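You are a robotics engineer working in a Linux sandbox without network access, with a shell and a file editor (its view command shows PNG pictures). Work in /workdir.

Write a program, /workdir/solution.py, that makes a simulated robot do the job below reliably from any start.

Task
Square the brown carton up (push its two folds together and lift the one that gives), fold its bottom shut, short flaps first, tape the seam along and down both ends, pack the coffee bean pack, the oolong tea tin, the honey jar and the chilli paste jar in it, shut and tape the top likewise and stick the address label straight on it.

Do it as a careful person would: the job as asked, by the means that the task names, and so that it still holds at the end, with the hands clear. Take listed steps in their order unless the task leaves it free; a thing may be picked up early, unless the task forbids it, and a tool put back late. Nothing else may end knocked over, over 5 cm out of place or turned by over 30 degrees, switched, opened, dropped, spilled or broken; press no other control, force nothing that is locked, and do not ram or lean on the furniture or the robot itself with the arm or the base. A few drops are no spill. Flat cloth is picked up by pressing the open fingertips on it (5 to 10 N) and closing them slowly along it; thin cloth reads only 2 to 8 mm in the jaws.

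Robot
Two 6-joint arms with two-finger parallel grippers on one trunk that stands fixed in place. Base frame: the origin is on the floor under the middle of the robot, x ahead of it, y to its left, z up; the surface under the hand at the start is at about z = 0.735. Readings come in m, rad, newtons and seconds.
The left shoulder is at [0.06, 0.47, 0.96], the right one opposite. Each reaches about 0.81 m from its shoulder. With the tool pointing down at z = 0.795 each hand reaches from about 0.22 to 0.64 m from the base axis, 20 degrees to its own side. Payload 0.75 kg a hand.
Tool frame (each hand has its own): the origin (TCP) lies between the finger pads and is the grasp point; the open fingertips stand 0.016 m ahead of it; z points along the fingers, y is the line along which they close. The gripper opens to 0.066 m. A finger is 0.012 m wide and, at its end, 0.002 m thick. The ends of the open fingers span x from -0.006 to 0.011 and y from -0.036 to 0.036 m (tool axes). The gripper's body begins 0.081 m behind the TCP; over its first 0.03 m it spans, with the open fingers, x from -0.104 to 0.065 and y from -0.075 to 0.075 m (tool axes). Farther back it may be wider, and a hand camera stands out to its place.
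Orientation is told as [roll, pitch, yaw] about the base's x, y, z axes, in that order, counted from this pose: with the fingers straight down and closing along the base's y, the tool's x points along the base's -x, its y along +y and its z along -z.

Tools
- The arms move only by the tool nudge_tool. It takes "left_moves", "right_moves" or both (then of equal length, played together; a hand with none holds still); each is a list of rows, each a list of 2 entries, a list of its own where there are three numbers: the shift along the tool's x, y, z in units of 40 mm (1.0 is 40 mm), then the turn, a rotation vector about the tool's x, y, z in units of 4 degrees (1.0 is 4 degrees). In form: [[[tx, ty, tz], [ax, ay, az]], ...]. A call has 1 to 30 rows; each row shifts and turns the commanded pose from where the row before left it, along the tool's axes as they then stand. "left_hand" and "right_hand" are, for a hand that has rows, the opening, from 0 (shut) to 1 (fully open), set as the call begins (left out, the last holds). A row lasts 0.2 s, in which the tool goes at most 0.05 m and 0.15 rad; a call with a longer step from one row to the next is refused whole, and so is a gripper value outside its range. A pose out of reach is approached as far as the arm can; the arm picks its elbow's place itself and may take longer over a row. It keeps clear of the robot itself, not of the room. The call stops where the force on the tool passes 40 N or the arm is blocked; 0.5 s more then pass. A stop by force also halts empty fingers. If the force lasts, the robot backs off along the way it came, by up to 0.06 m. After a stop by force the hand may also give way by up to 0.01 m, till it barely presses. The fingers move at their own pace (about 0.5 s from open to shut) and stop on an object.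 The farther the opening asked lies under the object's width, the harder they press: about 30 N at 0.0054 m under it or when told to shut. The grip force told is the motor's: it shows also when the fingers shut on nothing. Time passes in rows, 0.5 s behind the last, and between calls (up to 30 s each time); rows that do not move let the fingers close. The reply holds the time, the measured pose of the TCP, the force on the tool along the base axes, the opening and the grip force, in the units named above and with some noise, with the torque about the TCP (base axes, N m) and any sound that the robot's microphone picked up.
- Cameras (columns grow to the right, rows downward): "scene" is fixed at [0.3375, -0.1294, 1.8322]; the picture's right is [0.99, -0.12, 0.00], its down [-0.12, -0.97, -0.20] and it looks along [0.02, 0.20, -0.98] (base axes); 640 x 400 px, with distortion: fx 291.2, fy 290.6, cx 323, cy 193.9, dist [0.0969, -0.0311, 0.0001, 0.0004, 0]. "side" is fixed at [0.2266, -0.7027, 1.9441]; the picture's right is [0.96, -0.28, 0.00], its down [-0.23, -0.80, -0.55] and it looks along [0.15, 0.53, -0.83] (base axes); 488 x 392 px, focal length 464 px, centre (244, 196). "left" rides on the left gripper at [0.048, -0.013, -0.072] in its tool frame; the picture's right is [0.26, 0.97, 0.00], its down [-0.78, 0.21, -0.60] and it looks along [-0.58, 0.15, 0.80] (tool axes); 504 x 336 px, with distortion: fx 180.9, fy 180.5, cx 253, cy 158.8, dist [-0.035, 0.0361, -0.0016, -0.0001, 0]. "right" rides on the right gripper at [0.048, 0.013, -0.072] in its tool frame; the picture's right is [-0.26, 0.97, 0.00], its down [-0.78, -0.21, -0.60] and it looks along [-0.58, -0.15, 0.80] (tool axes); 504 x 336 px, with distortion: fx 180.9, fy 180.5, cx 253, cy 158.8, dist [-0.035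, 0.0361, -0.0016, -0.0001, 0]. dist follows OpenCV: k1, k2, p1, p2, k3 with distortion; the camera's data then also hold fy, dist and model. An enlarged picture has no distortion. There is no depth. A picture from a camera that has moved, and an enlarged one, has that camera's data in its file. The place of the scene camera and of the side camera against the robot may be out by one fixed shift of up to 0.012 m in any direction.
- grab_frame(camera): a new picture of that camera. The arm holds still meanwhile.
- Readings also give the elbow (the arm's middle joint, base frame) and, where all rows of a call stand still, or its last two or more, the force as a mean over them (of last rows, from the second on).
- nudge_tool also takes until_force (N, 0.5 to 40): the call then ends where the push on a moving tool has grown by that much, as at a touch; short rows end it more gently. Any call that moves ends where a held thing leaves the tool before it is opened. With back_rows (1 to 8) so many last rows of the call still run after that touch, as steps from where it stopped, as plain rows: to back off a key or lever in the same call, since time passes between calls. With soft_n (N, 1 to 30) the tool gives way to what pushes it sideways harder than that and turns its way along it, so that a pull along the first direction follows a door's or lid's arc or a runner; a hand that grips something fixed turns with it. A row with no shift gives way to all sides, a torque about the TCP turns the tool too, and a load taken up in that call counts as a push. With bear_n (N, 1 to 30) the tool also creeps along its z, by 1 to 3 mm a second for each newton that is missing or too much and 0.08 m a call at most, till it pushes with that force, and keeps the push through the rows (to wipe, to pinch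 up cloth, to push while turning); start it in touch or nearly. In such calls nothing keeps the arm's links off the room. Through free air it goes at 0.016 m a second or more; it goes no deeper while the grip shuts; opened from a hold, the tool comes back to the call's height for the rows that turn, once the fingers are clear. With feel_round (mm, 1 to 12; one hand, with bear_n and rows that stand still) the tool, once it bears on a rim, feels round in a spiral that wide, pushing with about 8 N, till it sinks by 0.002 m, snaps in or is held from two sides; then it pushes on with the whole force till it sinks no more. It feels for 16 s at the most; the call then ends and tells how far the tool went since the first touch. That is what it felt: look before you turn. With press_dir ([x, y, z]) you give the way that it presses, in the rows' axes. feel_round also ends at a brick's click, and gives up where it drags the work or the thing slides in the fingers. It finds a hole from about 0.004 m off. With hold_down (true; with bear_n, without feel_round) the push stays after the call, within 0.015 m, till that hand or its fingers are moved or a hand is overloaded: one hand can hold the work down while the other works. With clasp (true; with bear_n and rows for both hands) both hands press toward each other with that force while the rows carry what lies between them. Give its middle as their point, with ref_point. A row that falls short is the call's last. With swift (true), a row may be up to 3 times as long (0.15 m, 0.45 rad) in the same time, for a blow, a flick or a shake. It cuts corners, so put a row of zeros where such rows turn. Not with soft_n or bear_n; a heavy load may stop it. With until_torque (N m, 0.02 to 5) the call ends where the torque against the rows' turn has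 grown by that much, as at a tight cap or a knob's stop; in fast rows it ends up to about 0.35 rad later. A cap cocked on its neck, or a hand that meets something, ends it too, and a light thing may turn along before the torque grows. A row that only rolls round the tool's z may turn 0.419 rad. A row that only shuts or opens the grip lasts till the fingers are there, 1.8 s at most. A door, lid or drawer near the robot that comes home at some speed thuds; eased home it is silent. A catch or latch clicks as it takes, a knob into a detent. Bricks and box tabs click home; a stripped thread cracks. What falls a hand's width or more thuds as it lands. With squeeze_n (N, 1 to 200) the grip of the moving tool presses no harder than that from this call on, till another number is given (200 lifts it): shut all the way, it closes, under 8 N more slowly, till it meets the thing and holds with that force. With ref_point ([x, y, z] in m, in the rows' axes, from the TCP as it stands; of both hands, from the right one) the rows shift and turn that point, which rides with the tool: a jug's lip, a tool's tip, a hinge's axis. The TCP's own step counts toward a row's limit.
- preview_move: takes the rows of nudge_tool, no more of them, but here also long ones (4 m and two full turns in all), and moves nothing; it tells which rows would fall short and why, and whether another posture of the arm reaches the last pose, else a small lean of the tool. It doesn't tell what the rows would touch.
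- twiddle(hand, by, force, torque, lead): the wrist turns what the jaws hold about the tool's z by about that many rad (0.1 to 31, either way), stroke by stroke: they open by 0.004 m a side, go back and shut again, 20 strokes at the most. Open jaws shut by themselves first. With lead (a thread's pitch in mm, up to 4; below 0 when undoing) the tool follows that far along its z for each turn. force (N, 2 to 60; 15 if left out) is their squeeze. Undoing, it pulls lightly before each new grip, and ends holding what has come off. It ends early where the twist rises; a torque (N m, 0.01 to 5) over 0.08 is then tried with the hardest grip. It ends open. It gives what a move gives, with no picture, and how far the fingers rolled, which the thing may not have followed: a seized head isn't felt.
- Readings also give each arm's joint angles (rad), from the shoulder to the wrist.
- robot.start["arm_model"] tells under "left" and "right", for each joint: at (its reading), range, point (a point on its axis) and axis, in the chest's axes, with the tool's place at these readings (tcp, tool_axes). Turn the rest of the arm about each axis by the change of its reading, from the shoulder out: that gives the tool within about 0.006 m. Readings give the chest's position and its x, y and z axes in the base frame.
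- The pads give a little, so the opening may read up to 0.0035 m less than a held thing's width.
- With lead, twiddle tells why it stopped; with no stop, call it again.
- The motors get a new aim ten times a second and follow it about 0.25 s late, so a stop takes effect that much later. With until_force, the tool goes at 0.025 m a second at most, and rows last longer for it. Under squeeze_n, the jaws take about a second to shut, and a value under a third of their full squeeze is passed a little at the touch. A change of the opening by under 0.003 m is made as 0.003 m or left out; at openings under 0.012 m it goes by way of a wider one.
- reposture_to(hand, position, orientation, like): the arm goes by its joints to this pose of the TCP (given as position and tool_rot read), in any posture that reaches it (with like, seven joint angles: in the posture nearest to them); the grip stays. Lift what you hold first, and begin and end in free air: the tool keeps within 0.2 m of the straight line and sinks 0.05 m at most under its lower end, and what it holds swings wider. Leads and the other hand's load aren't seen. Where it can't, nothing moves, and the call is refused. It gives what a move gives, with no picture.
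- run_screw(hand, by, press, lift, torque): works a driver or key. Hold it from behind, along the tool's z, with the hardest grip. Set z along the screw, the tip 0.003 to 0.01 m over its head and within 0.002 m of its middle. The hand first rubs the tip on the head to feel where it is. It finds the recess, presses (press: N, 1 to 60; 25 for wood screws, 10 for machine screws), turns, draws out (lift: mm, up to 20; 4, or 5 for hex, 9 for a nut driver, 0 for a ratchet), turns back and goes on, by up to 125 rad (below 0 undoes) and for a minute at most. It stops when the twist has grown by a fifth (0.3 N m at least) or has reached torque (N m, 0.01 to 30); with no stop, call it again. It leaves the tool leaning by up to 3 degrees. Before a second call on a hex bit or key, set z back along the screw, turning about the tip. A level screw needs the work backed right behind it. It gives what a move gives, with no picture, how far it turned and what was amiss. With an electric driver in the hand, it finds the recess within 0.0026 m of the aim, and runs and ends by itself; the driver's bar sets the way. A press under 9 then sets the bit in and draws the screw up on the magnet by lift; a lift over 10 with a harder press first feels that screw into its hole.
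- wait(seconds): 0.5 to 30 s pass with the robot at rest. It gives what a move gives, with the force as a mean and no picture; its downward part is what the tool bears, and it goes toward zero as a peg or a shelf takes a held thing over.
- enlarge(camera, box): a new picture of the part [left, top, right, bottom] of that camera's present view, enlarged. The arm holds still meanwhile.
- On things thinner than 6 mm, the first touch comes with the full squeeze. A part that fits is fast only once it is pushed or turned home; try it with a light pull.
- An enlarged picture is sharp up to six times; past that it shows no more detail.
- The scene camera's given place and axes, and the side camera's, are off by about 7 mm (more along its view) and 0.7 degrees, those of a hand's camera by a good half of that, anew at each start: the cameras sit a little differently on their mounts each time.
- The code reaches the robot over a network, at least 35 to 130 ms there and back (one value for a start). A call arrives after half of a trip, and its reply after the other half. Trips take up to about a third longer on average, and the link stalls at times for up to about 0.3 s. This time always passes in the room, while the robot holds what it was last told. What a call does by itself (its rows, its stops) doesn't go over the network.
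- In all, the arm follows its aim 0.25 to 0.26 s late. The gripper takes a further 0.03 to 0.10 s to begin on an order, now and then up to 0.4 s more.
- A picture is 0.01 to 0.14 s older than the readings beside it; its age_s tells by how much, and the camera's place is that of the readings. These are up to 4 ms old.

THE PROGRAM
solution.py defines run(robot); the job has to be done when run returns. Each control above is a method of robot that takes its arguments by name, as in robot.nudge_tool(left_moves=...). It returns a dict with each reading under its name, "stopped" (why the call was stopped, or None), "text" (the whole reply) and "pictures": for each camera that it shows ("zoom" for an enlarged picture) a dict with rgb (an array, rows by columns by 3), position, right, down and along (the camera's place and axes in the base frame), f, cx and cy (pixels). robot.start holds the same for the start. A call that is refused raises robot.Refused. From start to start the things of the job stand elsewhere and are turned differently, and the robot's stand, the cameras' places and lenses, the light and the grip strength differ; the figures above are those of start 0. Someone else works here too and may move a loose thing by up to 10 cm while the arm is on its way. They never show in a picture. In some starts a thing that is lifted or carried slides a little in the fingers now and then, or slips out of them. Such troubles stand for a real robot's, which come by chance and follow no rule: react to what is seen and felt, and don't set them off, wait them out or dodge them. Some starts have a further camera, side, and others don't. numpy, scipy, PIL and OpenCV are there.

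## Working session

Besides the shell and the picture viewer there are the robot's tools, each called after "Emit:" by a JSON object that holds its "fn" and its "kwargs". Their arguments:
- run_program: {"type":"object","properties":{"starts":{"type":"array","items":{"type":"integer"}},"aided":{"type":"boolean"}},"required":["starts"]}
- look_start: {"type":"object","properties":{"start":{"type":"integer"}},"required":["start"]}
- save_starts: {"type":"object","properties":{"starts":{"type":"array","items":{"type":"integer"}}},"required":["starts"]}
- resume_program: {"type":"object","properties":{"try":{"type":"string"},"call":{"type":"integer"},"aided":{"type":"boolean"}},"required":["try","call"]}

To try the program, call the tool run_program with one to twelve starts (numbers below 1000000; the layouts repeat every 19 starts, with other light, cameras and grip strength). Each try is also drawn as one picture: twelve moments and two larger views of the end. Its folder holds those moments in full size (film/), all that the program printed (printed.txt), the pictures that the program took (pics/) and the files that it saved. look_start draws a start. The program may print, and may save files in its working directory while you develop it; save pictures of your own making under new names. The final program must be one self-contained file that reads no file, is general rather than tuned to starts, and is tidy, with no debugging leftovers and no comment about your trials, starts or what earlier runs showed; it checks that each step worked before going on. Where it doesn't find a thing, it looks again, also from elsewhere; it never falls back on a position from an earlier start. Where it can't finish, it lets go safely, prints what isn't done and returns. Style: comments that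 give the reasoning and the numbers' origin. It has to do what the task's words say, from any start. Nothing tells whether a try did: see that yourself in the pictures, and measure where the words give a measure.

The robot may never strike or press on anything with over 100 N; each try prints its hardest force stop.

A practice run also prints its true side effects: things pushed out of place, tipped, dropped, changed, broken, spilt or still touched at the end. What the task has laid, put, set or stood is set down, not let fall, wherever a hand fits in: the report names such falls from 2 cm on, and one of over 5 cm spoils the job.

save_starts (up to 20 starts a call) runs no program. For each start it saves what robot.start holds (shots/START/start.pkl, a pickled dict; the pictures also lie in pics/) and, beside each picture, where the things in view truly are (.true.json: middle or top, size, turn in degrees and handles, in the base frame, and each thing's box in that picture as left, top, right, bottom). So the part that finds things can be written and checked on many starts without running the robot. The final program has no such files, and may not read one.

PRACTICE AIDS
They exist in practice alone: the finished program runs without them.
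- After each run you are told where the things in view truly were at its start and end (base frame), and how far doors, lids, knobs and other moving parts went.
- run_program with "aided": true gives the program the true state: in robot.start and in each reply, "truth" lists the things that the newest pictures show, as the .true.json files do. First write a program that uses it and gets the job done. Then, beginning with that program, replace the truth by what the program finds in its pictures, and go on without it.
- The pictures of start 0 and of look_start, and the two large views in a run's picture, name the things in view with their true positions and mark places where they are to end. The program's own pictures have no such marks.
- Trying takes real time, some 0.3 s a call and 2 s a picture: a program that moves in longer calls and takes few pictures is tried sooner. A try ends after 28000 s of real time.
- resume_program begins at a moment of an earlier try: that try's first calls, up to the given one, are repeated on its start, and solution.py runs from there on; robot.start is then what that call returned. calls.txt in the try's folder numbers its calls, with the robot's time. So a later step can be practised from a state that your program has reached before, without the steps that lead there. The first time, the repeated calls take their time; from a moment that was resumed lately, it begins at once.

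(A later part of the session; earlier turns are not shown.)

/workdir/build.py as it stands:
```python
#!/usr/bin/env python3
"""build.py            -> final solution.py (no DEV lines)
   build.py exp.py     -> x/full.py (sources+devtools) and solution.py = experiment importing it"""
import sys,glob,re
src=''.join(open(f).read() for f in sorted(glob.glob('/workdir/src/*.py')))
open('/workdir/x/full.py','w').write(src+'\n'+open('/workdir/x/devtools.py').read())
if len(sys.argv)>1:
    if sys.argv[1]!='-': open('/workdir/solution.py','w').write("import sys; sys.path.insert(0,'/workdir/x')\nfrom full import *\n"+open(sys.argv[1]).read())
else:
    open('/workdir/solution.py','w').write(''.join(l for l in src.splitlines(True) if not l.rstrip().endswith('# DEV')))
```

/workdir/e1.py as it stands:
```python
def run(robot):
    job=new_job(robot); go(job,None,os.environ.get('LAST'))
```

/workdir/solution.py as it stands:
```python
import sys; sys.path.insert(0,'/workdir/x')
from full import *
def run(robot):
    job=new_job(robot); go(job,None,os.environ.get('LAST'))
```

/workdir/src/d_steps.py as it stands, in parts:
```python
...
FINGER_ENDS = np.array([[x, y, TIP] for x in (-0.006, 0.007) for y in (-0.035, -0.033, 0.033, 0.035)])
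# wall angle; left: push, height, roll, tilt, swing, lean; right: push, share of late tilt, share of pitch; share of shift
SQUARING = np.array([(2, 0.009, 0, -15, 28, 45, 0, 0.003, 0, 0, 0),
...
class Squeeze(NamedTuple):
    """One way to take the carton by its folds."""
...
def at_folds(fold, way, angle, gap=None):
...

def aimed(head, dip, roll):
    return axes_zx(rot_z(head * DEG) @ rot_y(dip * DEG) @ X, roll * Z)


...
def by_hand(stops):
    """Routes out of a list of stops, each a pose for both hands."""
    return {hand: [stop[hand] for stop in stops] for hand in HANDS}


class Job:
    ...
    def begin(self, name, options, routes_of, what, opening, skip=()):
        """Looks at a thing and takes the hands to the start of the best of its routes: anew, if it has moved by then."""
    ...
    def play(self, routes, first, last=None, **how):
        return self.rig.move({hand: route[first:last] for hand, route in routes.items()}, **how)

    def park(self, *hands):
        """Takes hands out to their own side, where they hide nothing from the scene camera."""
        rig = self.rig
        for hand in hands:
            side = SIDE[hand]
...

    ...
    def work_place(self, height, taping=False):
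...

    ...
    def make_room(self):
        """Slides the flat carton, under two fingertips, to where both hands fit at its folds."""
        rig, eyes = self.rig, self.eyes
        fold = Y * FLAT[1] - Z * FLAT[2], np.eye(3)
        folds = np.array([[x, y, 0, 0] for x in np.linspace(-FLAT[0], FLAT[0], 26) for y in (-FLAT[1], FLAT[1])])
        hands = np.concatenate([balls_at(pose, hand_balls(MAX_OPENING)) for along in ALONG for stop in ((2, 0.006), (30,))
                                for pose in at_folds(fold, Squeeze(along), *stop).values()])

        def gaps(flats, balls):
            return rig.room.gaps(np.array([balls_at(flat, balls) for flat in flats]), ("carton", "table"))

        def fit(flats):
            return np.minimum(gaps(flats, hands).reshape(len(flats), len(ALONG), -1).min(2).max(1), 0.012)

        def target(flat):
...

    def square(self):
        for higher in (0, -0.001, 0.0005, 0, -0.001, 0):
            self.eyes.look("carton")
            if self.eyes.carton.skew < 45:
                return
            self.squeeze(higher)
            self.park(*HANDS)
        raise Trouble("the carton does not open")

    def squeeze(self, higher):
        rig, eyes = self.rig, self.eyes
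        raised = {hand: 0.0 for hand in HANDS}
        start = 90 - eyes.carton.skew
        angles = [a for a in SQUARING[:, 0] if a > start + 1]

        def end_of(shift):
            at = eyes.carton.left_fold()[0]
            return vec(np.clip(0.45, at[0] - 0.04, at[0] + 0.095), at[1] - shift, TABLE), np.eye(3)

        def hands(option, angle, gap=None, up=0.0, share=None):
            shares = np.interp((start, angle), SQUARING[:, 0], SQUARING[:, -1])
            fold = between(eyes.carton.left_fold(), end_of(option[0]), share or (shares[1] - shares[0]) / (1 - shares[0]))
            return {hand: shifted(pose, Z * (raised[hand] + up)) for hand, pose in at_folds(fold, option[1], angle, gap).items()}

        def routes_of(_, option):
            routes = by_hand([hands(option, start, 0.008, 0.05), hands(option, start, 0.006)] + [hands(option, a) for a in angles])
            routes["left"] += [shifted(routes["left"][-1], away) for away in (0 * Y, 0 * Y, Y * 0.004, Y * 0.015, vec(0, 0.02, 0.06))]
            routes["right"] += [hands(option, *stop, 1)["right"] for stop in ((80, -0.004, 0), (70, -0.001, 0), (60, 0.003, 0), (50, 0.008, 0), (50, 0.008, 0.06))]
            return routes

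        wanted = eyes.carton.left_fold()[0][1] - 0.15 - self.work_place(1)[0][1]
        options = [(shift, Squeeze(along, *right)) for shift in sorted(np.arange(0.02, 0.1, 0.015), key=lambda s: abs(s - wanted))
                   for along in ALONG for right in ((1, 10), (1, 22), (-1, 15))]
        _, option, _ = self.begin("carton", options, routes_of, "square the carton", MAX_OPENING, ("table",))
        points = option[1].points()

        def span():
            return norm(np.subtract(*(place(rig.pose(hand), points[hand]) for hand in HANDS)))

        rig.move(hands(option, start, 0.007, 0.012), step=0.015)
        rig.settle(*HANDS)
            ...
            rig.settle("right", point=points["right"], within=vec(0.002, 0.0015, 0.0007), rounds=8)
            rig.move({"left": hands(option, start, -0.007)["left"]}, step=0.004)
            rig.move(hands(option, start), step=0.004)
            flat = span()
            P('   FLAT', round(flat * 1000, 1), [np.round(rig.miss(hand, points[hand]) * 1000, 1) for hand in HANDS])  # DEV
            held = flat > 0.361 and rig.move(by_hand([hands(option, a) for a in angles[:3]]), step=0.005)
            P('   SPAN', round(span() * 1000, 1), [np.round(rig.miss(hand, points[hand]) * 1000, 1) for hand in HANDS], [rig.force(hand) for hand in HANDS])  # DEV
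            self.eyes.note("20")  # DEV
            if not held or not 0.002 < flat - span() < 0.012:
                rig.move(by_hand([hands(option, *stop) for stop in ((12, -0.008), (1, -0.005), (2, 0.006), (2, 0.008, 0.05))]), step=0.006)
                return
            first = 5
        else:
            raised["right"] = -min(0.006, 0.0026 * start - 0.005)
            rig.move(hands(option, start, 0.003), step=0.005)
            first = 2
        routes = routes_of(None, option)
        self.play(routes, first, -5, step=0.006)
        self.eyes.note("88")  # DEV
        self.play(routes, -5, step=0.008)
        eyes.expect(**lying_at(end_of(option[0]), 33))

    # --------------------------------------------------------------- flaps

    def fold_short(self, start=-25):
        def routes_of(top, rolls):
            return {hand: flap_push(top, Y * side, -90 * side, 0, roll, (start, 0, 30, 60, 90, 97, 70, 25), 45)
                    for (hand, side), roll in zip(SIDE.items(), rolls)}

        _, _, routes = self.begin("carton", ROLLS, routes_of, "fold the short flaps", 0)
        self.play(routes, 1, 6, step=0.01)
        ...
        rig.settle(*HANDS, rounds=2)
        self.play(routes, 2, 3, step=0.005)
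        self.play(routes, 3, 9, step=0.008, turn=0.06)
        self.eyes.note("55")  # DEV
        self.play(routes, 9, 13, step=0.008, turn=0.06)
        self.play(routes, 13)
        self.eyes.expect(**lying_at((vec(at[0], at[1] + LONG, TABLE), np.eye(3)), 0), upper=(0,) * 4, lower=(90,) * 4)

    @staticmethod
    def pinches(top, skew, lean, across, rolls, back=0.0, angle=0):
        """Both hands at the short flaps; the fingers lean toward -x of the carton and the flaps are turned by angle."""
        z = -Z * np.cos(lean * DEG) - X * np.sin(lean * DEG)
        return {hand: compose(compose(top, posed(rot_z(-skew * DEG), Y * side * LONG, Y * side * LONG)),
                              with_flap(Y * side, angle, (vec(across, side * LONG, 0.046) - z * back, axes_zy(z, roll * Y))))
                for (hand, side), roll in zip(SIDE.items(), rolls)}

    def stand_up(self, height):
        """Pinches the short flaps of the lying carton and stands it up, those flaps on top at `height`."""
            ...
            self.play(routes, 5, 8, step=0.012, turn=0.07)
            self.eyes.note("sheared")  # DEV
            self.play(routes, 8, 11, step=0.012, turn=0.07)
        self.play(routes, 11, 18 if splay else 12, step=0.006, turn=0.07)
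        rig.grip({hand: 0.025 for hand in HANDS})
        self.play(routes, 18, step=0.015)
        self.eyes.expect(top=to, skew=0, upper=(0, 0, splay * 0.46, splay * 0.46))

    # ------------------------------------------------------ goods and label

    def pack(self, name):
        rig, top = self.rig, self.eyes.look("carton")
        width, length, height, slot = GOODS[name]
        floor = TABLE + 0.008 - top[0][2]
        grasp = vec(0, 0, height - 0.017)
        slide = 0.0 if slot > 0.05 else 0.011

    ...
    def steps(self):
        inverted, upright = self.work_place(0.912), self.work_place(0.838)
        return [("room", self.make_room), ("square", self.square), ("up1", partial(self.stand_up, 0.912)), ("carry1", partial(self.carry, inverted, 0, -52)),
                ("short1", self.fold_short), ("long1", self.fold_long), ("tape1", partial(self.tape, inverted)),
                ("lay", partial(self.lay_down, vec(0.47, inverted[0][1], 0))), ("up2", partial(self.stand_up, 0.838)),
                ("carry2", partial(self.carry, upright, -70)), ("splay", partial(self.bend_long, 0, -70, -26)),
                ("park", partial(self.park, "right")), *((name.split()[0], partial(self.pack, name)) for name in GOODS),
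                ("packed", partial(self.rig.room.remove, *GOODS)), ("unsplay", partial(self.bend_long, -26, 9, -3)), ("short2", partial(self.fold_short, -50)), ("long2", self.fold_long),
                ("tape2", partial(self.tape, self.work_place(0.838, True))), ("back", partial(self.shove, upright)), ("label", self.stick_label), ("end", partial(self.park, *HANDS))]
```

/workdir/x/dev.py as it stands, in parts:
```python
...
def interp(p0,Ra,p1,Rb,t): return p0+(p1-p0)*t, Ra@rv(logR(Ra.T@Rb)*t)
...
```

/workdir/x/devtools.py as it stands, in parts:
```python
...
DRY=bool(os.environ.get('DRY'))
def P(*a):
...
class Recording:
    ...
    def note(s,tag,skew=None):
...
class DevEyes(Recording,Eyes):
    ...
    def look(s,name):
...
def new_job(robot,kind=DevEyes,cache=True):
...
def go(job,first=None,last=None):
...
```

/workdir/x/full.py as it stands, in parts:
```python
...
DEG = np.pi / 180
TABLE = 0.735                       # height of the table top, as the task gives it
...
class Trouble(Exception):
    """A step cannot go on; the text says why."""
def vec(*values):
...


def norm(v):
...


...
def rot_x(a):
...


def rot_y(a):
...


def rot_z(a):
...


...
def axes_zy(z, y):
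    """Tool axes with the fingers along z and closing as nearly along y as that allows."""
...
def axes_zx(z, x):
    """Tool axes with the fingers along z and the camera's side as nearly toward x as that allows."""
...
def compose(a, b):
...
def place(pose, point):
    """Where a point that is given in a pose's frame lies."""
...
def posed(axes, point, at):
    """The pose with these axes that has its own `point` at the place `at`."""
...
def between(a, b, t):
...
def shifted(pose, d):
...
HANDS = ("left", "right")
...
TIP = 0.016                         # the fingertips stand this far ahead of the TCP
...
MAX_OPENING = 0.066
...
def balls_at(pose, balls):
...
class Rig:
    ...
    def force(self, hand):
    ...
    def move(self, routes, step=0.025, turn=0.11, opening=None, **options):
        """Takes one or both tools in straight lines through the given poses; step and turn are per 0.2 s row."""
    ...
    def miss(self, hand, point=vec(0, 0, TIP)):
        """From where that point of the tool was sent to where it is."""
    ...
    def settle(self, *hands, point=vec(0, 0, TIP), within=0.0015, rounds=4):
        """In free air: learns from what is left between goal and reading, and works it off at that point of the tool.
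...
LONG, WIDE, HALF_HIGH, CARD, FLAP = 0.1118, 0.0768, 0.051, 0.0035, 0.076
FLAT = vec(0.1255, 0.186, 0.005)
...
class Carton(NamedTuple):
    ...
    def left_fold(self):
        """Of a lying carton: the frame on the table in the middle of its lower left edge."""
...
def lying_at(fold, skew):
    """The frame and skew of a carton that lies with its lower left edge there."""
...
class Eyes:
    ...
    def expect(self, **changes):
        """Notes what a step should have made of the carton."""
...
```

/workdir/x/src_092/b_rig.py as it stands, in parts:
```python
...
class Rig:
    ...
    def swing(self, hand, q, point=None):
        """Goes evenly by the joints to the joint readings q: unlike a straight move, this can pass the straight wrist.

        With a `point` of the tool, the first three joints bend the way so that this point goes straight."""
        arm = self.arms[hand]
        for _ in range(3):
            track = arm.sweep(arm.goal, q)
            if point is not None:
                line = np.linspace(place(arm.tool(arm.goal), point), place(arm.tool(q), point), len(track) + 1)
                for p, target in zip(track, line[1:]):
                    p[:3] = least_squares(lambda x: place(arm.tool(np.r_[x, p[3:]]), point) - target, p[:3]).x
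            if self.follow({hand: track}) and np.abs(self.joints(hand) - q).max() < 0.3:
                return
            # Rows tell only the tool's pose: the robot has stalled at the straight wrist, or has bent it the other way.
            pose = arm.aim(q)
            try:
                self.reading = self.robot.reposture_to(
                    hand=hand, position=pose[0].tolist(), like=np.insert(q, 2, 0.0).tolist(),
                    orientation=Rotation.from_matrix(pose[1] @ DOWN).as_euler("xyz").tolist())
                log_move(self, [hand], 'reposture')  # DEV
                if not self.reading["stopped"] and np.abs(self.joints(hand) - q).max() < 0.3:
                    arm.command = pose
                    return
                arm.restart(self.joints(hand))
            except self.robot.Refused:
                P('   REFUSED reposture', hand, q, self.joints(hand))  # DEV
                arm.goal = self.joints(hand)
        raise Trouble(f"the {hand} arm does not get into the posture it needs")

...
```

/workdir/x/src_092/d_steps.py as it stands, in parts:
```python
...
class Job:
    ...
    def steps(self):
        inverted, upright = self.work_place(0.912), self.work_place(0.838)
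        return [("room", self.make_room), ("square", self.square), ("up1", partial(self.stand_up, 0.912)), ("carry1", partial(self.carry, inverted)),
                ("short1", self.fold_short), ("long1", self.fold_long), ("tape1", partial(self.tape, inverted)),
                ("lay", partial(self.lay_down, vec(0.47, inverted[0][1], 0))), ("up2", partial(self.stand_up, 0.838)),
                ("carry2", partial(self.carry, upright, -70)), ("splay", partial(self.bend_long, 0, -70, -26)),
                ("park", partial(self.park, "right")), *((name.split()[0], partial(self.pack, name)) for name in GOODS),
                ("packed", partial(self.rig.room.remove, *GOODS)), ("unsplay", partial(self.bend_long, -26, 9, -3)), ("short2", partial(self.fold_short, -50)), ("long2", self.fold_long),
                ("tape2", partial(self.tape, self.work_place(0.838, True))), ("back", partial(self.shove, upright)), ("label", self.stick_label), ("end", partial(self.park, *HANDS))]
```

```bash
cd /workdir && python3 - <<'EOF'
p='src/d_steps.py'; s=open(p).read()
s=s.replace('''            if not held or not 0.002 < flat - span() < 0.012:''','''            if DRY: held, flat = True, span() + 0.005  # DEV
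            if not held or not 0.002 < flat - span() < 0.012:''')
open(p,'w').write(s)
EOF
./build.py e1.py && time LAST=carry1 WHY=carton ./dry $(seq 0 18)
```

```text
WHY stand the carton up -9.00 (20, 0.38, 0) | left slack 0.12 @19/26 [0.8 0.8 0.6 0.1 2.1 0.2]platfo -43@2 b19 | right no track [0.64, 0.55, 0.61, 0.75, 0.58, 0.58, 0.71, 0.92, 0.92, 0.77, 0.58, 0.64, 0.7, 0.59]
TROUBLE up1 there is no room or reach to stand the carton up
layout 0 sim 45 s cpu 1 s stand the carton up -0.4 None
WHY stand the carton up -9.00 (14, 0.36, 0) | left slack 0.22 @20/26 platfo -56@2 b19 | right no track [0.52, 0.53, 0.58, 0.85, 0.67, 0.6, 0.69, 0.85, 1.04, 0.87, 0.71, 0.76, 0.79, 0.68]
TROUBLE up1 there is no room or reach to stand the carton up
layout 1 sim 46 s cpu 1 s stand the carton up -0.4 None
WHY stand the carton up -9.00 (14, 0.36, 0) | left slack 0.06 @20/26 [0.9 0.9 0.4 0.1 2.  0.3]platfo -61@0 b17 | right no track [0.49, 0.53, 0.55, 0.78, 0.7, 0.61, 0.68, 0.84, 1.03, 0.88, 0.71, 0.77, 0.8, 0.69]
TROUBLE up1 there is no room or reach to stand the carton up
layout 2 sim 73 s cpu 2 s square the carton 0.95; stand the carton up -0.4 None
WHY stand the carton up -9.00 (14, 0.32, -24) | left no track [0.17, 0.14, 0.18, 0.39, 0.54, 0.62, 0.64, 0.55, 0.38, 0.2, 0.03, 0.17, 0.65, 0.59] | right no track [0.49, 0.53, 0.48, 0.49, 0.5, 0.32, 0.29, 0.44, 0.63, 0.79, 0.92, 0.86, 0.86, 0.98]
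TROUBLE up1 there is no room or reach to stand the carton up
layout 3 sim 70 s cpu 2 s stand the carton up -0.4 None
WHY stand the carton up -9.00 (20, 0.38, 0) | left slack 0.16 @19/26 [0.8 0.8 0.7 0.1 2.  0.2]platfo -43@2 b19 | right no track [0.63, 0.54, 0.6, 0.75, 0.59, 0.59, 0.73, 0.93, 0.9, 0.76, 0.57, 0.63, 0.69, 0.57]
TROUBLE up1 there is no room or reach to stand the carton up
layout 5 sim 46 s cpu 1 s stand the carton up -0.4 None
WHY stand the carton up -9.00 (14, 0.38, 0) | left slack 0.10 @20/26 [0.8 0.9 0.5 0.1 2.  0.3]platfo -56@2 b19 | right no track [0.52, 0.52, 0.58, 0.84, 0.67, 0.6, 0.69, 0.86, 1.01, 0.84, 0.66, 0.72, 0.75, 0.64]
TROUBLE up1 there is no room or reach to stand the carton up
layout 4 sim 76 s cpu 2 s stand the carton up -0.4 None
WHY stand the carton up -9.00 (27, 0.38, 0) | left no track [0.56, 0.5, 0.55, 0.72, 0.83, 0.87, 0.8, 0.62, 0.42, 0.2, -0.06, 0.04, 0.76, 0.65] | right no track [0.72, 0.6, 0.66, 0.6, 0.47, 0.54, 0.74, 0.96, 0.86, 0.7, 0.51, 0.57, 0.67, 0.55]
TROUBLE up1 there is no room or reach to stand the carton up
layout 7 sim 43 s cpu 1 s stand the carton up -0.4 None
WHY stand the carton up -9.00 (27, 0.38, 0) | left slack 0.17 @20/28 [0.7 0.7 0.9 0.1 2.  0.1]platfo -24@3 b19 | right no track [0.63, 0.52, 0.57, 0.64, 0.56, 0.64, 0.82, 0.81, 0.71, 0.49, 0.22, 0.31, 0.34, 0.1]
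TROUBLE up1 there is no room or reach to stand the carton up
layout 6 sim 71 s cpu 2 s slide the flat carton 0.8; stand the carton up -0.4 None
WHY stand the carton up -9.00 (14, 0.38, -12) | left slack 0.19 @20/26 [0.8 0.8 0.5 0.3 1.9 0.2]platfo -56@2 b19 | right no track [0.51, 0.53, 0.58, 0.82, 0.64, 0.5, 0.52, 0.66, 0.83, 1.0, 0.95, 0.94, 0.99, 0.88]
TROUBLE up1 there is no room or reach to stand the carton up
layout 9 sim 72 s cpu 1 s stand the carton up -0.4 None
WHY stand the carton up -9.00 (27, 0.38, 0) | left slack 0.07 @20/28 [0.7 0.8 0.7 0.1 2.1 0.2]platfo -17@2 b19 | right no track [0.68, 0.57, 0.62, 0.6, 0.49, 0.58, 0.77, 0.89, 0.79, 0.66, 0.48, 0.51, 0.6, 0.46]
TROUBLE up1 there is no room or reach to stand the carton up
layout 8 sim 75 s cpu 2 s stand the carton up -0.4 None
WHY stand the carton up -9.00 (27, 0.38, 0) | left slack 0.05 @20/28 [0.7 0.8 0.6 0.1 2.2 0.2]platfo -24@3 b19 | right no track [0.69, 0.58, 0.64, 0.61, 0.5, 0.57, 0.76, 0.92, 0.82, 0.68, 0.49, 0.53, 0.63, 0.5]
TROUBLE up1 there is no room or reach to stand the carton up
layout 10 sim 45 s cpu 1 s stand the carton up -0.4 None
WHY stand the carton up -9.00 (14, 0.36, -12) | left slack 0.22 @20/26 platfo -56@2 b19 | right no track [0.5, 0.54, 0.56, 0.75, 0.63, 0.49, 0.51, 0.64, 0.81, 0.98, 0.98, 1.02, 1.02, 0.91]
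TROUBLE up1 there is no room or reach to stand the carton up
layout 11 sim 71 s cpu 1 s stand the carton up -0.4 None
WHY stand the carton up -9.00 (27, 0.38, 0) | left slack 0.18 @20/28 [0.7 0.7 0.9 0.  2.  0.1]platfo -24@3 b19 | right no track [0.62, 0.51, 0.56, 0.64, 0.56, 0.65, 0.83, 0.79, 0.68, 0.45, 0.15, 0.25, 0.27, -0.08]
TROUBLE up1 there is no room or reach to stand the carton up
layout 12 sim 45 s cpu 1 s stand the carton up -0.4 None
WHY stand the carton up -9.00 (27, 0.32, 0) | left slack 0.37 @20/28 platfo -24@3 b19 | right no track [0.56, 0.45, 0.49, 0.66, 0.64, 0.72, 0.81, 0.76, 0.67, 0.52, 0.38, 0.45, 0.3, 0.02]
TROUBLE up1 there is no room or reach to stand the carton up
layout 13 sim 46 s cpu 1 s stand the carton up -0.4 None
WHY stand the carton up -9.00 (27, 0.38, 0) | left no track [0.55, 0.5, 0.54, 0.71, 0.82, 0.86, 0.8, 0.62, 0.41, 0.19, -0.1, 0.02, 0.76, 0.65] | right no track [0.72, 0.61, 0.67, 0.6, 0.47, 0.54, 0.73, 0.96, 0.87, 0.7, 0.52, 0.57, 0.68, 0.56]
TROUBLE up1 there is no room or reach to stand the carton up
layout 14 sim 46 s cpu 1 s stand the carton up -0.4 None
WHY stand the carton up -9.00 (27, 0.38, 0) | left no track [0.56, 0.51, 0.56, 0.73, 0.84, 0.88, 0.81, 0.63, 0.43, 0.22, -0.02, 0.07, 0.77, 0.66] | right no track [0.71, 0.6, 0.65, 0.6, 0.48, 0.55, 0.74, 0.95, 0.85, 0.7, 0.51, 0.56, 0.66, 0.54]
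TROUBLE up1 there is no room or reach to stand the carton up
layout 15 sim 70 s cpu 2 s stand the carton up -0.4 None
WHY stand the carton up -9.00 (27, 0.38, 0) | left no track [0.55, 0.5, 0.55, 0.72, 0.82, 0.86, 0.8, 0.62, 0.42, 0.2, -0.07, 0.04, 0.76, 0.65] | right no track [0.72, 0.61, 0.66, 0.6, 0.47, 0.54, 0.74, 0.96, 0.86, 0.7, 0.52, 0.57, 0.67, 0.55]
TROUBLE up1 there is no room or reach to stand the carton up
layout 16 sim 70 s cpu 2 s stand the carton up -0.4 None
WHY stand the carton up -9.00 (20, 0.38, 0) | left slack 0.08 @19/26 [0.8 0.9 0.5 0.1 2.1 0.3]platfo -43@2 b19 | right no track [0.65, 0.56, 0.62, 0.75, 0.57, 0.57, 0.71, 0.91, 0.94, 0.77, 0.59, 0.64, 0.71, 0.6]
TROUBLE up1 there is no room or reach to stand the carton up
layout 17 sim 71 s cpu 2 s stand the carton up -0.4 None
WHY stand the carton up -9.00 (27, 0.38, 0) | left slack 0.09 @20/28 [0.7 0.8 0.7 0.1 2.1 0.2]platfo -24@3 b19 | right no track [0.68, 0.56, 0.62, 0.62, 0.51, 0.59, 0.78, 0.89, 0.78, 0.65, 0.45, 0.49, 0.56, 0.41]
TROUBLE up1 there is no room or reach to stand the carton up
layout 18 sim 69 s cpu 2 s stand the carton up -0.4 None
real	0m25.597s
user	0m47.794s
sys	0m1.462s
```

```bash
cd /workdir && grep -n "^WIDE\|^LONG\|^CARD\|^FLAT\|^HALF_HIGH\|^FLAP\|^TIP\|^TABLE\|WIDE," src/*.py | head; cat src/a_math.py | sed -n 1,190p
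```

```text
src/a_math.py:15:TABLE = 0.735                       # height of the table top, as the task gives it
src/a_math.py:151:TIP = 0.016                         # the fingertips stand this far ahead of the TCP
src/c3_eyes.py:5:LONG, WIDE, HALF_HIGH, CARD, FLAP = 0.1118, 0.0768, 0.051, 0.0035, 0.076
src/c3_eyes.py:6:FLAT = vec(0.1255, 0.186, 0.005)
src/c4_carton.py:11:    return out * vec(WIDE, LONG, 0) - Z * 0.005 * abs(out[1])      # the short flaps' hinges lie 5 mm lower
src/c4_carton.py:37:            foot, axes = (lean @ out * WIDE, np.eye(3)) if out[0] else (out * LONG, lean)
src/d_steps.py:412:            touches = sorted(touches, key=lambda t: -(rot_z(angle / 2) @ top[1] @ (t[0] * vec(WIDE, LONG, 0) + t[1]))[1])
src/d_steps.py:418:                            along + out * (vec(WIDE, LONG, 0) + CARD / 2 + gap + 0.005 + 0.007 * abs((axes @ out)[0]))))
from functools import partial
from itertools import product
from typing import NamedTuple

import cv2
import numpy as np
from scipy.optimize import least_squares
from scipy.spatial.transform import Rotation

# ------------------------------------------------------------------ geometry
# A pose is a pair (position, rotation matrix); the matrix's columns are the frame's axes in the base frame.

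X, Y, Z = np.eye(3)
DEG = np.pi / 180
TABLE = 0.735                       # height of the table top, as the task gives it
DOWN = np.diag([-1.0, 1.0, -1.0])   # the tool's axes at roll = pitch = yaw = 0
BASE = np.zeros(3), np.eye(3)


class Trouble(Exception):
    """A step cannot go on; the text says why."""


def vec(*values):
    return np.array(values, float)


def norm(v):
    return float(np.linalg.norm(v))


def unit(v):
    return np.asarray(v, float) / norm(v)


def rot_x(a):
    c, s = np.cos(a), np.sin(a)
    return np.array([[1, 0, 0], [0, c, -s], [0, s, c]])


def rot_y(a):
    c, s = np.cos(a), np.sin(a)
    return np.array([[c, 0, s], [0, 1, 0], [-s, 0, c]])


def rot_z(a):
    c, s = np.cos(a), np.sin(a)
    return np.array([[c, -s, 0], [s, c, 0], [0, 0, 1]])


def rot(v):
    """Rotation matrix of a rotation vector."""
    return cv2.Rodrigues(np.asarray(v, float))[0]


def rotvec(m):
    return Rotation.from_matrix(m).as_rotvec()


def wrap(a, period=2 * np.pi):
    return (a + period / 2) % period - period / 2


def heading(v):
    return float(np.arctan2(v[1], v[0]))


def axes_zy(z, y):
    """Tool axes with the fingers along z and closing as nearly along y as that allows."""
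    z = unit(z)
    y = unit(y - z * (y @ z))
    return np.c_[np.cross(y, z), y, z]


def axes_zx(z, x):
    """Tool axes with the fingers along z and the camera's side as nearly toward x as that allows."""
    return axes_zy(z, np.cross(z, x))


def compose(a, b):
    return a[0] + a[1] @ b[0], a[1] @ b[1]


def place(pose, point):
    """Where a point that is given in a pose's frame lies."""
    return pose[0] + pose[1] @ point


def posed(axes, point, at):
    """The pose with these axes that has its own `point` at the place `at`."""
    return at - axes @ point, axes


def invert(a):
    return -a[1].T @ a[0], a[1].T


def between(a, b, t):
    return a[0] + (b[0] - a[0]) * t, a[1] @ rot(rotvec(a[1].T @ b[1]) * t)


def shifted(pose, d):
    return pose[0] + d, pose[1]


def as_pose(six):
    return six[:3], rot(six[3:6])


def apart(a, b):
    """Distance and angle between two poses."""
    return norm(a[0] - b[0]), norm(rotvec(a[1].T @ b[1]))


def nudged(pose, change):
    """A pose that is shifted on the table by change[:2] and turned there by change[2]."""
    return pose[0] + vec(*change[:2], 0), rot_z(change[2]) @ pose[1]


def placed(pose, points):
    return pose[0] + points @ pose[1].T


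def directions(vectors):
    return vectors / np.linalg.norm(vectors, axis=-1, keepdims=True)


def block(centre, half):
    """The corners of a box."""
    return centre + np.array(list(product((-1, 1), repeat=3))) * half


def circle(centre, radius, count=24):
    """Points on a level circle."""
    angles = np.arange(count) * 2 * np.pi / count
    return centre + radius * np.c_[np.cos(angles), np.sin(angles), 0 * angles]


# ---------------------------------------------------------------- kinematics
# Link lengths, shoulder places and joint ranges are those of robot.start["arm_model"]. Its third joint is fixed and
# left out, and the left arm's yaw and roll joints count the other way round.

HANDS = ("left", "right")
SIGN = {"left": -1, "right": 1}
SHOULDER = {"left": vec(0.06, 0.47, 0.96), "right": vec(0.06, -0.47, 0.96)}
UPPER_ARM, UPPER_ARM_CRANK = np.hypot(0.3, 0.06), np.arctan2(0.06, 0.3)
FOREARM, WRIST_TO_TCP = 0.3, 0.2
JOINT_LOW = vec(-3.054, -1.815, 0.035, -3.054, -1.832, -3.054)
JOINT_HIGH = vec(3.054, 1.221, 3.106, 3.054, 2.199, 3.054)
FLANGE = np.array([[0, 0, 1.0], [0, 1, 0], [-1, 0, 0]])
TIP = 0.016                         # the fingertips stand this far ahead of the TCP


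def other_hand(hand):
    return "right" if hand == "left" else "left"


def links(hand, q):
    """Elbow, wrist centre and tool pose at the joint angles q."""
    s = SIGN[hand]
    base = rot_z(s * q[0])
    elbow = SHOULDER[hand] + base @ vec(np.sin(q[1] + UPPER_ARM_CRANK), 0, np.cos(q[1] + UPPER_ARM_CRANK)) * UPPER_ARM
    fore = base @ rot_y(q[1] + q[2] - np.pi / 2)
    wrist = elbow + fore[:, 0] * FOREARM
    tool = fore @ rot_x(s * q[3]) @ rot_y(q[4]) @ rot_x(s * q[5]) @ FLANGE
    return elbow, wrist, (wrist + tool[:, 2] * WRIST_TO_TCP, tool)


def forward(hand, q):
    return links(hand, q)[2]


def postures(hand, pose):
    """The two elbow-up sets of joint angles that give the pose (wrist bent either way); none if out of reach."""
    s = SIGN[hand]
    w = pose[0] - pose[1][:, 2] * WRIST_TO_TCP - SHOULDER[hand]
    d = norm(w)
    if not 0.05 < d < UPPER_ARM + FOREARM - 1e-4:
        return []
    yaw = heading(w)
    lift = np.arctan2(np.hypot(w[0], w[1]), w[2]) - np.arccos((UPPER_ARM**2 + d * d - FOREARM**2) / (2 * UPPER_ARM * d))
    bend = np.pi - np.arccos((UPPER_ARM**2 + FOREARM**2 - d * d) / (2 * UPPER_ARM * FOREARM))
    m = (rot_z(yaw) @ rot_y(lift + bend - np.pi / 2)).T @ pose[1] @ FLANGE.T
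    return [vec(s * yaw, lift - UPPER_ARM_CRANK, bend + UPPER_ARM_CRANK, s * np.arctan2(k * m[1, 0], -k * m[2, 0]),
                k * np.arccos(np.clip(m[0, 0], -1, 1)), s * np.arctan2(k * m[0, 1], k * m[0, 2])) for k in (1, -1)]


def slack(q):
    """How far (rad) a posture is from the joints' ends, the stretched elbow and the straight (singular) wrist."""
    return float(min((q - JOINT_LOW).min(), (JOINT_HIGH - q).min(), q[2] - 0.36, abs(q[4]) - 0.1))
```

```bash
cd /workdir && python3 - <<'EOF'
p='src/d_steps.py'; s=open(p).read(); old=open('x/src_092/d_steps.py').read()
a=s.index('# wall angle; left: push'); b=s.index('def aimed(')
s=s[:a]+'''LEFT_CORNER = vec(-0.005, 0.033, TIP)
# wall angle; left hand: height, roll, tilt, swing, lean
AT_FOLD = np.array([(20, 0, -15, 28, 45, 0), (30, 0.003, -8, 28, 60, 4), (45, 0.005, 0, 22, 85, 18),
                    (60, 0.005, 0, 10, 90, 28), (75, 0.005, 0, 0, 90, 35), (88, 0.005, 0, 0, 90, 40)])
# wall angle, left push, right push
PUSHES = np.array([(2, 0.009, 0.005), (7, 0.016, 0.012), (12, 0.022, 0.018), (20, 0.021, 0.017), (30, 0.008, 0.011), (40, 0.005, 0.009)])
ALONG = 0, -0.03, 0.03


def left_at_fold(along, angle, gap):
    low, roll, tilt, swing, lean = (np.interp(angle, AT_FOLD[:, 0], column) for column in AT_FOLD.T[1:])
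    across = rot_z(-swing * DEG) @ -Y
    axes = rot_x(-lean * DEG) @ axes_zy(across * np.tan(tilt * DEG) - Z, -across) @ rot_y(roll * DEG)
    return posed(axes, LEFT_CORNER, vec(along, gap, low - ((FINGER_ENDS - LEFT_CORNER) @ axes[2]).min()))


def outer_tip(roll):
    return vec(0, -0.033 * roll, TIP)


def right_fold(along, angle, reach=0.15):
    return vec(along, -0.22, CARD) + rot_x(-angle * DEG) @ -Y * reach


def right_at_fold(along, angle, gap, roll):
    return posed(axes_zx(Y * np.tan(15 * DEG) - Z, -X * roll), outer_tip(roll), right_fold(along, angle, 0.152 + gap))


def astride(along, angle, gap, press, roll, tilt, pitch):
    axes = rot_y(-pitch * DEG) @ axes_zx(Y * np.tan(tilt * DEG) - Z, -X * roll)
    fold = right_fold(along, angle)
    edge = fold + rot_x(-angle * DEG) @ -Z * CARD
    ends = (FINGER_ENDS[FINGER_ENDS[:, 1] * roll > 0] - outer_tip(roll)) @ axes[2]
    z = max(fold[2] + CARD - press - ends.min(), 0.004)
    slope = min(-axes[1, 2] / axes[2, 2], 1 / np.tan(angle * DEG))
    return posed(axes, outer_tip(roll), vec(along, edge[1] + max(edge[2] - z, 0) * slope - gap, z))


'''+s[b:]
s=s.replace('''for along in ALONG for stop in ((2, 0.006), (30,))
                                for pose in at_folds(fold, Squeeze(along), *stop).values()])''','''for along in ALONG for stop in ((2, 0.006), (30, -0.008))
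                                for pose in (compose(fold, left_at_fold(along, *stop)), compose(fold, right_at_fold(along, *stop, 1)))])''')
a=s.index('    def square(self):'); b=s.index('    # --------------------------------------------------------------- flaps')
s=s[:a]+'''    def square(self):
        for higher in (0, -0.001, 0.0005, 0, -0.001, 0, 0, 0):
            self.eyes.look("carton")
            if self.eyes.carton.skew < 8:
                return
            if self.eyes.carton.skew > 80:
                self.squeeze(higher)
            else:
                self.open_out()
            self.park(*HANDS)
        raise Trouble("the carton does not open")

    def squeeze(self, higher):
        rig, eyes = self.rig, self.eyes
        raised = {hand: 0.0 for hand in HANDS}

        def fold_at(shift, share):
            fold = eyes.carton.left_fold()
            return shifted(fold, -fold[1][:, 1] * shift * share)

        def hands(option, angle, gap=None, up=0.0, share=None):
            shift, along, roll = option
            fold = fold_at(shift, share or max(angle / 20 - 1, 0))
            gaps = [-np.interp(angle, PUSHES[:, 0], push) if gap is None else gap for push in PUSHES.T[1:]]
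            poses = left_at_fold(along, angle, gaps[0]), right_at_fold(along, angle, gaps[1], roll)
            return {hand: shifted(compose(fold, pose), Z * (raised[hand] + up)) for hand, pose in zip(HANDS, poses)}

        def routes_of(_, option):
            return by_hand([hands(option, 2, 0.008, 0.05), hands(option, 2, 0.006)] + [hands(option, a) for a in PUSHES[:, 0]]
                           + [hands(option, *stop, 1) for stop in ((33, -0.002, 0), (27, 0.002, 0), (27, 0.008, 0), (27, 0.01, 0.06))])

        _, option, _ = self.begin("carton", list(product((0, 0.015, 0.03), ALONG, (1, -1))), routes_of, "squeeze the folds", MAX_OPENING, ("table",))
        points = {"left": LEFT_CORNER, "right": outer_tip(option[2])}

        def span():
            return norm(np.subtract(*(place(rig.pose(hand), points[hand]) for hand in HANDS)))

        rig.move(hands(option, 2, 0.007, 0.012), step=0.015)
        rig.settle(*HANDS)
        touch = hands(option, 2, 0.006)
        touch["right"] = shifted(touch["right"], -Z * 0.0082)
        rig.move({hand: shifted(pose, -Z * 0.004) for hand, pose in touch.items()}, step=0.005)
        for hand, more in (("left", -0.001), ("right", higher)):
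            raised[hand] = np.clip(place(rig.pose(hand), points[hand])[2] - place(touch[hand], points[hand])[2], -0.003, 0.003) + more
        rig.move(hands(option, 2, 0.003), step=0.005)
        rig.settle("right", point=points["right"], within=vec(0.002, 0.0015, 0.0007), rounds=8)
        rig.move({"left": hands(option, 2, -0.007)["left"]}, step=0.004)
        routes = routes_of(None, option)
        self.play(routes, 2, 3, step=0.004)
        flat = span()
        P('   FLAT', round(flat * 1000, 1), np.round([raised[hand] * 1000 for hand in HANDS], 1), [np.round(rig.miss(hand, points[hand]) * 1000, 1) for hand in HANDS])  # DEV
        held = flat > 0.361 and self.play(routes, 3, 6, step=0.005)
        P('   SPAN', round(span() * 1000, 1), [np.round(rig.miss(hand, points[hand]) * 1000, 1) for hand in HANDS], [rig.force(hand) for hand in HANDS])  # DEV
        self.eyes.note("20")  # DEV
        if DRY: held, flat = True, span() + 0.005  # DEV
        if held and 0.002 < flat - span() < 0.012:
            self.play(routes, 6, step=0.006)
            eyes.expect(**lying_at(fold_at(option[0], 1), 64))
        else:
            rig.move(by_hand([hands(option, *stop) for stop in ((12, -0.008), (1, -0.005), (2, 0.006), (2, 0.008, 0.05))]), step=0.006)

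    def open_out(self):
        rig, eyes = self.rig, self.eyes

        def end_of(shift):
            at = eyes.carton.left_fold()[0]
            return vec(np.clip(0.45, at[0] - 0.04, at[0] + 0.095), at[1] - shift, TABLE), np.eye(3)

        def routes_of(_, option):
            shift, along, roll, tilt, pitch = option
            start = min(90 - eyes.carton.skew, 80)

            def hands(t, angle, gap, press, up=0.0):
                fold = shifted(between(eyes.carton.left_fold(), end_of(shift), t), Z * up)
                late = np.clip((angle - 60) / 60, 0, 1)
                return {"left": compose(fold, left_at_fold(along, angle, gap + 0.004 * np.sin(angle * DEG))),
                        "right": compose(fold, astride(along, angle, gap, press, roll, 22 + (tilt - 22) * late, pitch * t))}

            stops = [(0, start, 0.012, -0.01, 0.05), (0, start, 0.012, -0.01), (0, start, -0.002, -0.008)]
            stops += [(t ** 1.3, start + (86 - start) * t, -0.002, -0.008 * (1 - t)) for t in np.linspace(0.2, 1, 5)] + [(1, 90, -0.001, 0.005)]
            routes = by_hand([hands(*stop) for stop in stops])
            routes["left"] += [shifted(routes["left"][-1], away) for away in (Y * 0.015, vec(0, 0.02, 0.1))]
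            stops = [(a, 0, 0.005) for a in (100, 110, 120, 130, 138)] + [(a, 0, 0.002) for a in (125, 110, 100)] + [(90, 0.003, -0.003), (86, 0.008, -0.045)]
            routes["right"] += [hands(1, *stop)["right"] for stop in stops]
            return routes

        def is_free(shift):
            walls = [[x, y + np.cos(angle * DEG) * r, np.sin(angle * DEG) * r, 0.012] for y, angle in ((0, 43), (-0.22, 100))
                     for x in np.linspace(-0.13, 0.13, 10) for r in np.linspace(0.03, 0.155, 7)]
            return rig.room.gaps(balls_at(end_of(shift), np.array(walls)), ("carton", "table")).min() > 0

        wanted = eyes.carton.left_fold()[0][1] - 0.11 - self.work_place(1)[0][1]
        shifts = sorted(filter(is_free, np.arange(0, 0.125, 0.015)), key=lambda s: abs(s - wanted)) or [0.06]
        options = [(shift, along, *right) for shift in shifts for along in ALONG for right in ((1, 18, 25), (1, 30, 25), (1, 22, 0), (-1, 22, 25))]
        _, option, routes = self.begin("carton", options, routes_of, "open the carton out", MAX_OPENING, ("table",))
        self.play(routes, 1, 2, step=0.012)
        rig.settle(*HANDS, rounds=2)
        self.play(routes, 2, 9, step=0.006)
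        self.eyes.note("90", 0)  # DEV
        rig.move({"left": routes["left"][9:]}, step=0.015)
        eyes.expect(**lying_at(end_of(option[0]), 0))
        self.park("left")
        self.eyes.note("alone")  # DEV
        rig.move({"right": routes["right"][9:14]}, step=0.006)
        self.eyes.note("137")  # DEV
        rig.move({"right": routes["right"][14:]}, step=0.007)
        eyes.expect(**lying_at(end_of(option[0]), 3))

'''+s[b:]
a=s.index('    @staticmethod\n    def pinches'); b=s.index('    # ------------------------------------------------------ goods and label')
a0=old.index('    @staticmethod\n    def pinches'); b0=old.index('    # ------------------------------------------------------ goods and label')
s=s[:a]+old[a0:b0]+s[b:]
s=s.replace('("carry1", partial(self.carry, inverted, 0, -52))','("carry1", partial(self.carry, inverted))')
open(p,'w').write(s)
EOF
./build.py e1.py && time LAST=carry1 WHY=carton ./dry $(seq 0 18); grep -h "CHOICE \(sq\|open\)" /tmp/dry/{0,1,2,6,8,10,12,13,15,18}/log.txt | cut -c1-100
```

```text
layout 1 sim 129 s cpu 1 s 
layout 0 sim 128 s cpu 1 s 
layout 2 sim 155 s cpu 2 s squeeze the folds 0.95
layout 3 sim 154 s cpu 2 s 
layout 5 sim 128 s cpu 1 s 
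layout 4 sim 160 s cpu 2 s 
layout 7 sim 126 s cpu 1 s 
layout 6 sim 153 s cpu 2 s slide the flat carton 0.8
layout 8 sim 161 s cpu 2 s 
layout 9 sim 155 s cpu 2 s 
layout 10 sim 129 s cpu 1 s 
layout 11 sim 153 s cpu 2 s 
layout 12 sim 131 s cpu 1 s 
layout 13 sim 131 s cpu 1 s 
layout 14 sim 129 s cpu 1 s 
layout 15 sim 154 s cpu 2 s 
layout 16 sim 156 s cpu 2 s 
layout 17 sim 154 s cpu 2 s 
layout 18 sim 155 s cpu 2 s 
   CHOICE squeeze the folds 1.0 (0, -0.03, 1)
   CHOICE open the carton out 1.0 ((0.075), 0, 1, 18, 25)
   CHOICE squeeze the folds 1.0 (0, -0.03, 1)
   CHOICE open the carton out 1.0 ((0.015), 0, 1, 18, 25)
   CHOICE squeeze the folds 0.95 (0.015, -0.03, 1)
   CHOICE open the carton out 1.0 ((0.075), -0.03, 1, 18, 25)
   CHOICE squeeze the folds 1.0 (0.015, -0.03, 1)
   CHOICE open the carton out 1.0 ((0.09), -0.03, 1, 30, 25)
   CHOICE squeeze the folds 1.0 (0, 0, 1)
   CHOICE open the carton out 1.0 ((0.12), 0, 1, 18, 25)
   CHOICE squeeze the folds 1.0 (0, -0.03, 1)
   CHOICE open the carton out 1.0 ((0.12), 0, 1, 18, 25)
   CHOICE squeeze the folds 1.0 (0, -0.03, 1)
   CHOICE open the carton out 1.0 ((0.12), 0, 1, 30, 25)
   CHOICE squeeze the folds 1.0 (0, 0, 1)
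   CHOICE open the carton out 1.0 ((0.12), -0.03, 1, 30, 25)
   CHOICE squeeze the folds 1.0 (0.015, -0.03, 1)
   CHOICE open the carton out 1.0 ((0.12), -0.03, 1, 18, 25)
   CHOICE squeeze the folds 1.0 (0, -0.03, 1)
   CHOICE open the carton out 1.0 ((0.12), 0, 1, 18, 25)
real	0m22.839s
user	0m42.723s
sys	0m1.502s
```

```bash
cd /workdir && grep -c "'reposture'" runs/0[6-9]*/log.txt | grep -v ':0' | tail; grep -h -B1 "out of reach" runs/09*/log.txt | cut -c1-230 | head -20; tail -8 runs/091_start3/calls.txt | cut -c1-300; ls runs/091_start3
```

```text
runs/089_start12/log.txt:1
runs/089_start14/log.txt:1
runs/089_start17/log.txt:1
runs/089_start18/log.txt:1
runs/089_start2/log.txt:1
runs/090_start15/log.txt:1
runs/090_start16/log.txt:1
runs/090_start3/log.txt:1
runs/091_start18/log.txt:1
runs/091_start2/log.txt:1
#67 t=123.8 r [ 0.443 -0.412  0.924] e[ 37 182  43] r[  2.7 -18.2  57.4] F[ 3.7  2.  -1. ] w0.066 0.1 q[ 0.51  0.05  2.13  1.51  0.02 -0.14]
   !! ["right hand out of reach, approached as far as the arm can: row 10 (row 10: the arm can't take that pose from this posture; short by 0.013 m and 0.07 rad)"]
--
#67 t=128.2 r [ 0.443 -0.412  0.924] e[ 36 179  43] r[  2.4 -18.1  57.3] F[ 4.4  1.7 -0.6] w0.066 0.1 q[ 0.51  0.05  2.14  1.5   0.02 -0.13]
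   !! ["right hand out of reach, approached as far as the arm can: row 10 (row 10: the arm can't take that pose from this posture; short by 0.012 m and 0.07 rad)"]
--
#67 t=125.7 r [ 0.443 -0.412  0.924] e[ 37 180  43] r[  2.5 -18.2  57.1] F[ 4.5  2.2 -1.3] w0.0659 0.0 q[ 0.51  0.05  2.14  1.5   0.01 -0.13]
   !! ["right hand out of reach, approached as far as the arm can: row 10 (row 10: the arm can't take that pose from this posture; short by 0.013 m and 0.07 rad)"]
--
#64 t=128.4 r [ 0.443 -0.412  0.924] e[ 35 180  43] r[  2.6 -18.2  57.3] F[ 2.5  1.7 -0.8] w0.066 0.1 q[ 0.51  0.05  2.14  1.56  0.01 -0.19]
   !! ['get_ready', 'travel', 'swing'] ["right hand out of reach, approached as far as the arm can: row 10 (row 10: the arm can't take that pose from this posture; short by 0.012 m and 0.07 rad)"]
--
#63 t=125.8 r [ 0.443 -0.412  0.924] e[ 37 179  44] r[  2.2 -18.3  57.2] F[ 3.3  2.4 -1. ] w0.0659 0.1 q[ 0.51  0.05  2.14  1.55  0.01 -0.18]
   !! ['get_ready', 'travel', 'swing'] ["right hand out of reach, approached as far as the arm can: row 10 (row 10: the arm can't take that pose from this posture; short by 0.013 m and 0.07 rad)"]
--
#232 t=415.9 r [ 0.415 -0.338  0.954] e[   6 -156   71] r[ -9.8   9.6 -32.1] F[ 0.  -0.6 -2.1] w0.0218 21.3 q[-0.08 -0.47  2.5   0.38  0.05  0.59]
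   !! ['strip', 'travel', 'swing'] ["right hand out of reach, approached as far as the arm can: row 16 (row 16: the arm can't take that pose from this posture; short by 0.012 m and 0.035 rad)"]
--
#233 t=416.8 r [ 0.415 -0.338  0.954] e[   7 -154   67] r[-10.    9.5 -31.9] F[-0.5 -0.3 -1.9] w0.0218 21.1 q[-0.07 -0.46  2.5   0.43  0.03  0.54]
   !! ['strip', 'travel', 'swing'] ["right hand out of reach, approached as far as the arm can: row 1 (row 1: the arm can't take that pose from this posture; short by 0.017 m and 0.017 rad)"]
228 404.1 s grab_frame
229 404.2 s enlarge
230 411.3 s nudge_tool
231 412.1 s nudge_tool
232 415.9 s nudge_tool
233 416.8 s nudge_tool
234 417.7 s nudge_tool
235 417.9 s enlarge
calls.txt
ck_carry1.pkl
ck_long1.pkl
ck_ready.pkl
ck_room.pkl
ck_short1.pkl
ck_square.pkl
ck_strip0.pkl
ck_up1.pkl
film
film.png
log.txt
pics
printed.txt
rec.pkl
solution.py
```

```bash
cd /workdir && sed -i 's/            except self.robot.Refused:/            except self.robot.Refused as e:/; s/P(.   REFUSED reposture., hand, q, self.joints(hand))/P("   REFUSED reposture", hand, q, self.joints(hand), e)/' src/b_rig.py && grep -n "Refused" src/b_rig.py && cat > e2.py <<'EOF'
def run(robot):
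    job=new_job(robot); go(job,None,'long1')
EOF
./build.py e2.py && ./dry 7
```

```text
298:            except self.robot.Refused as e:
layout 7 sim 195 s cpu 1 s 
```

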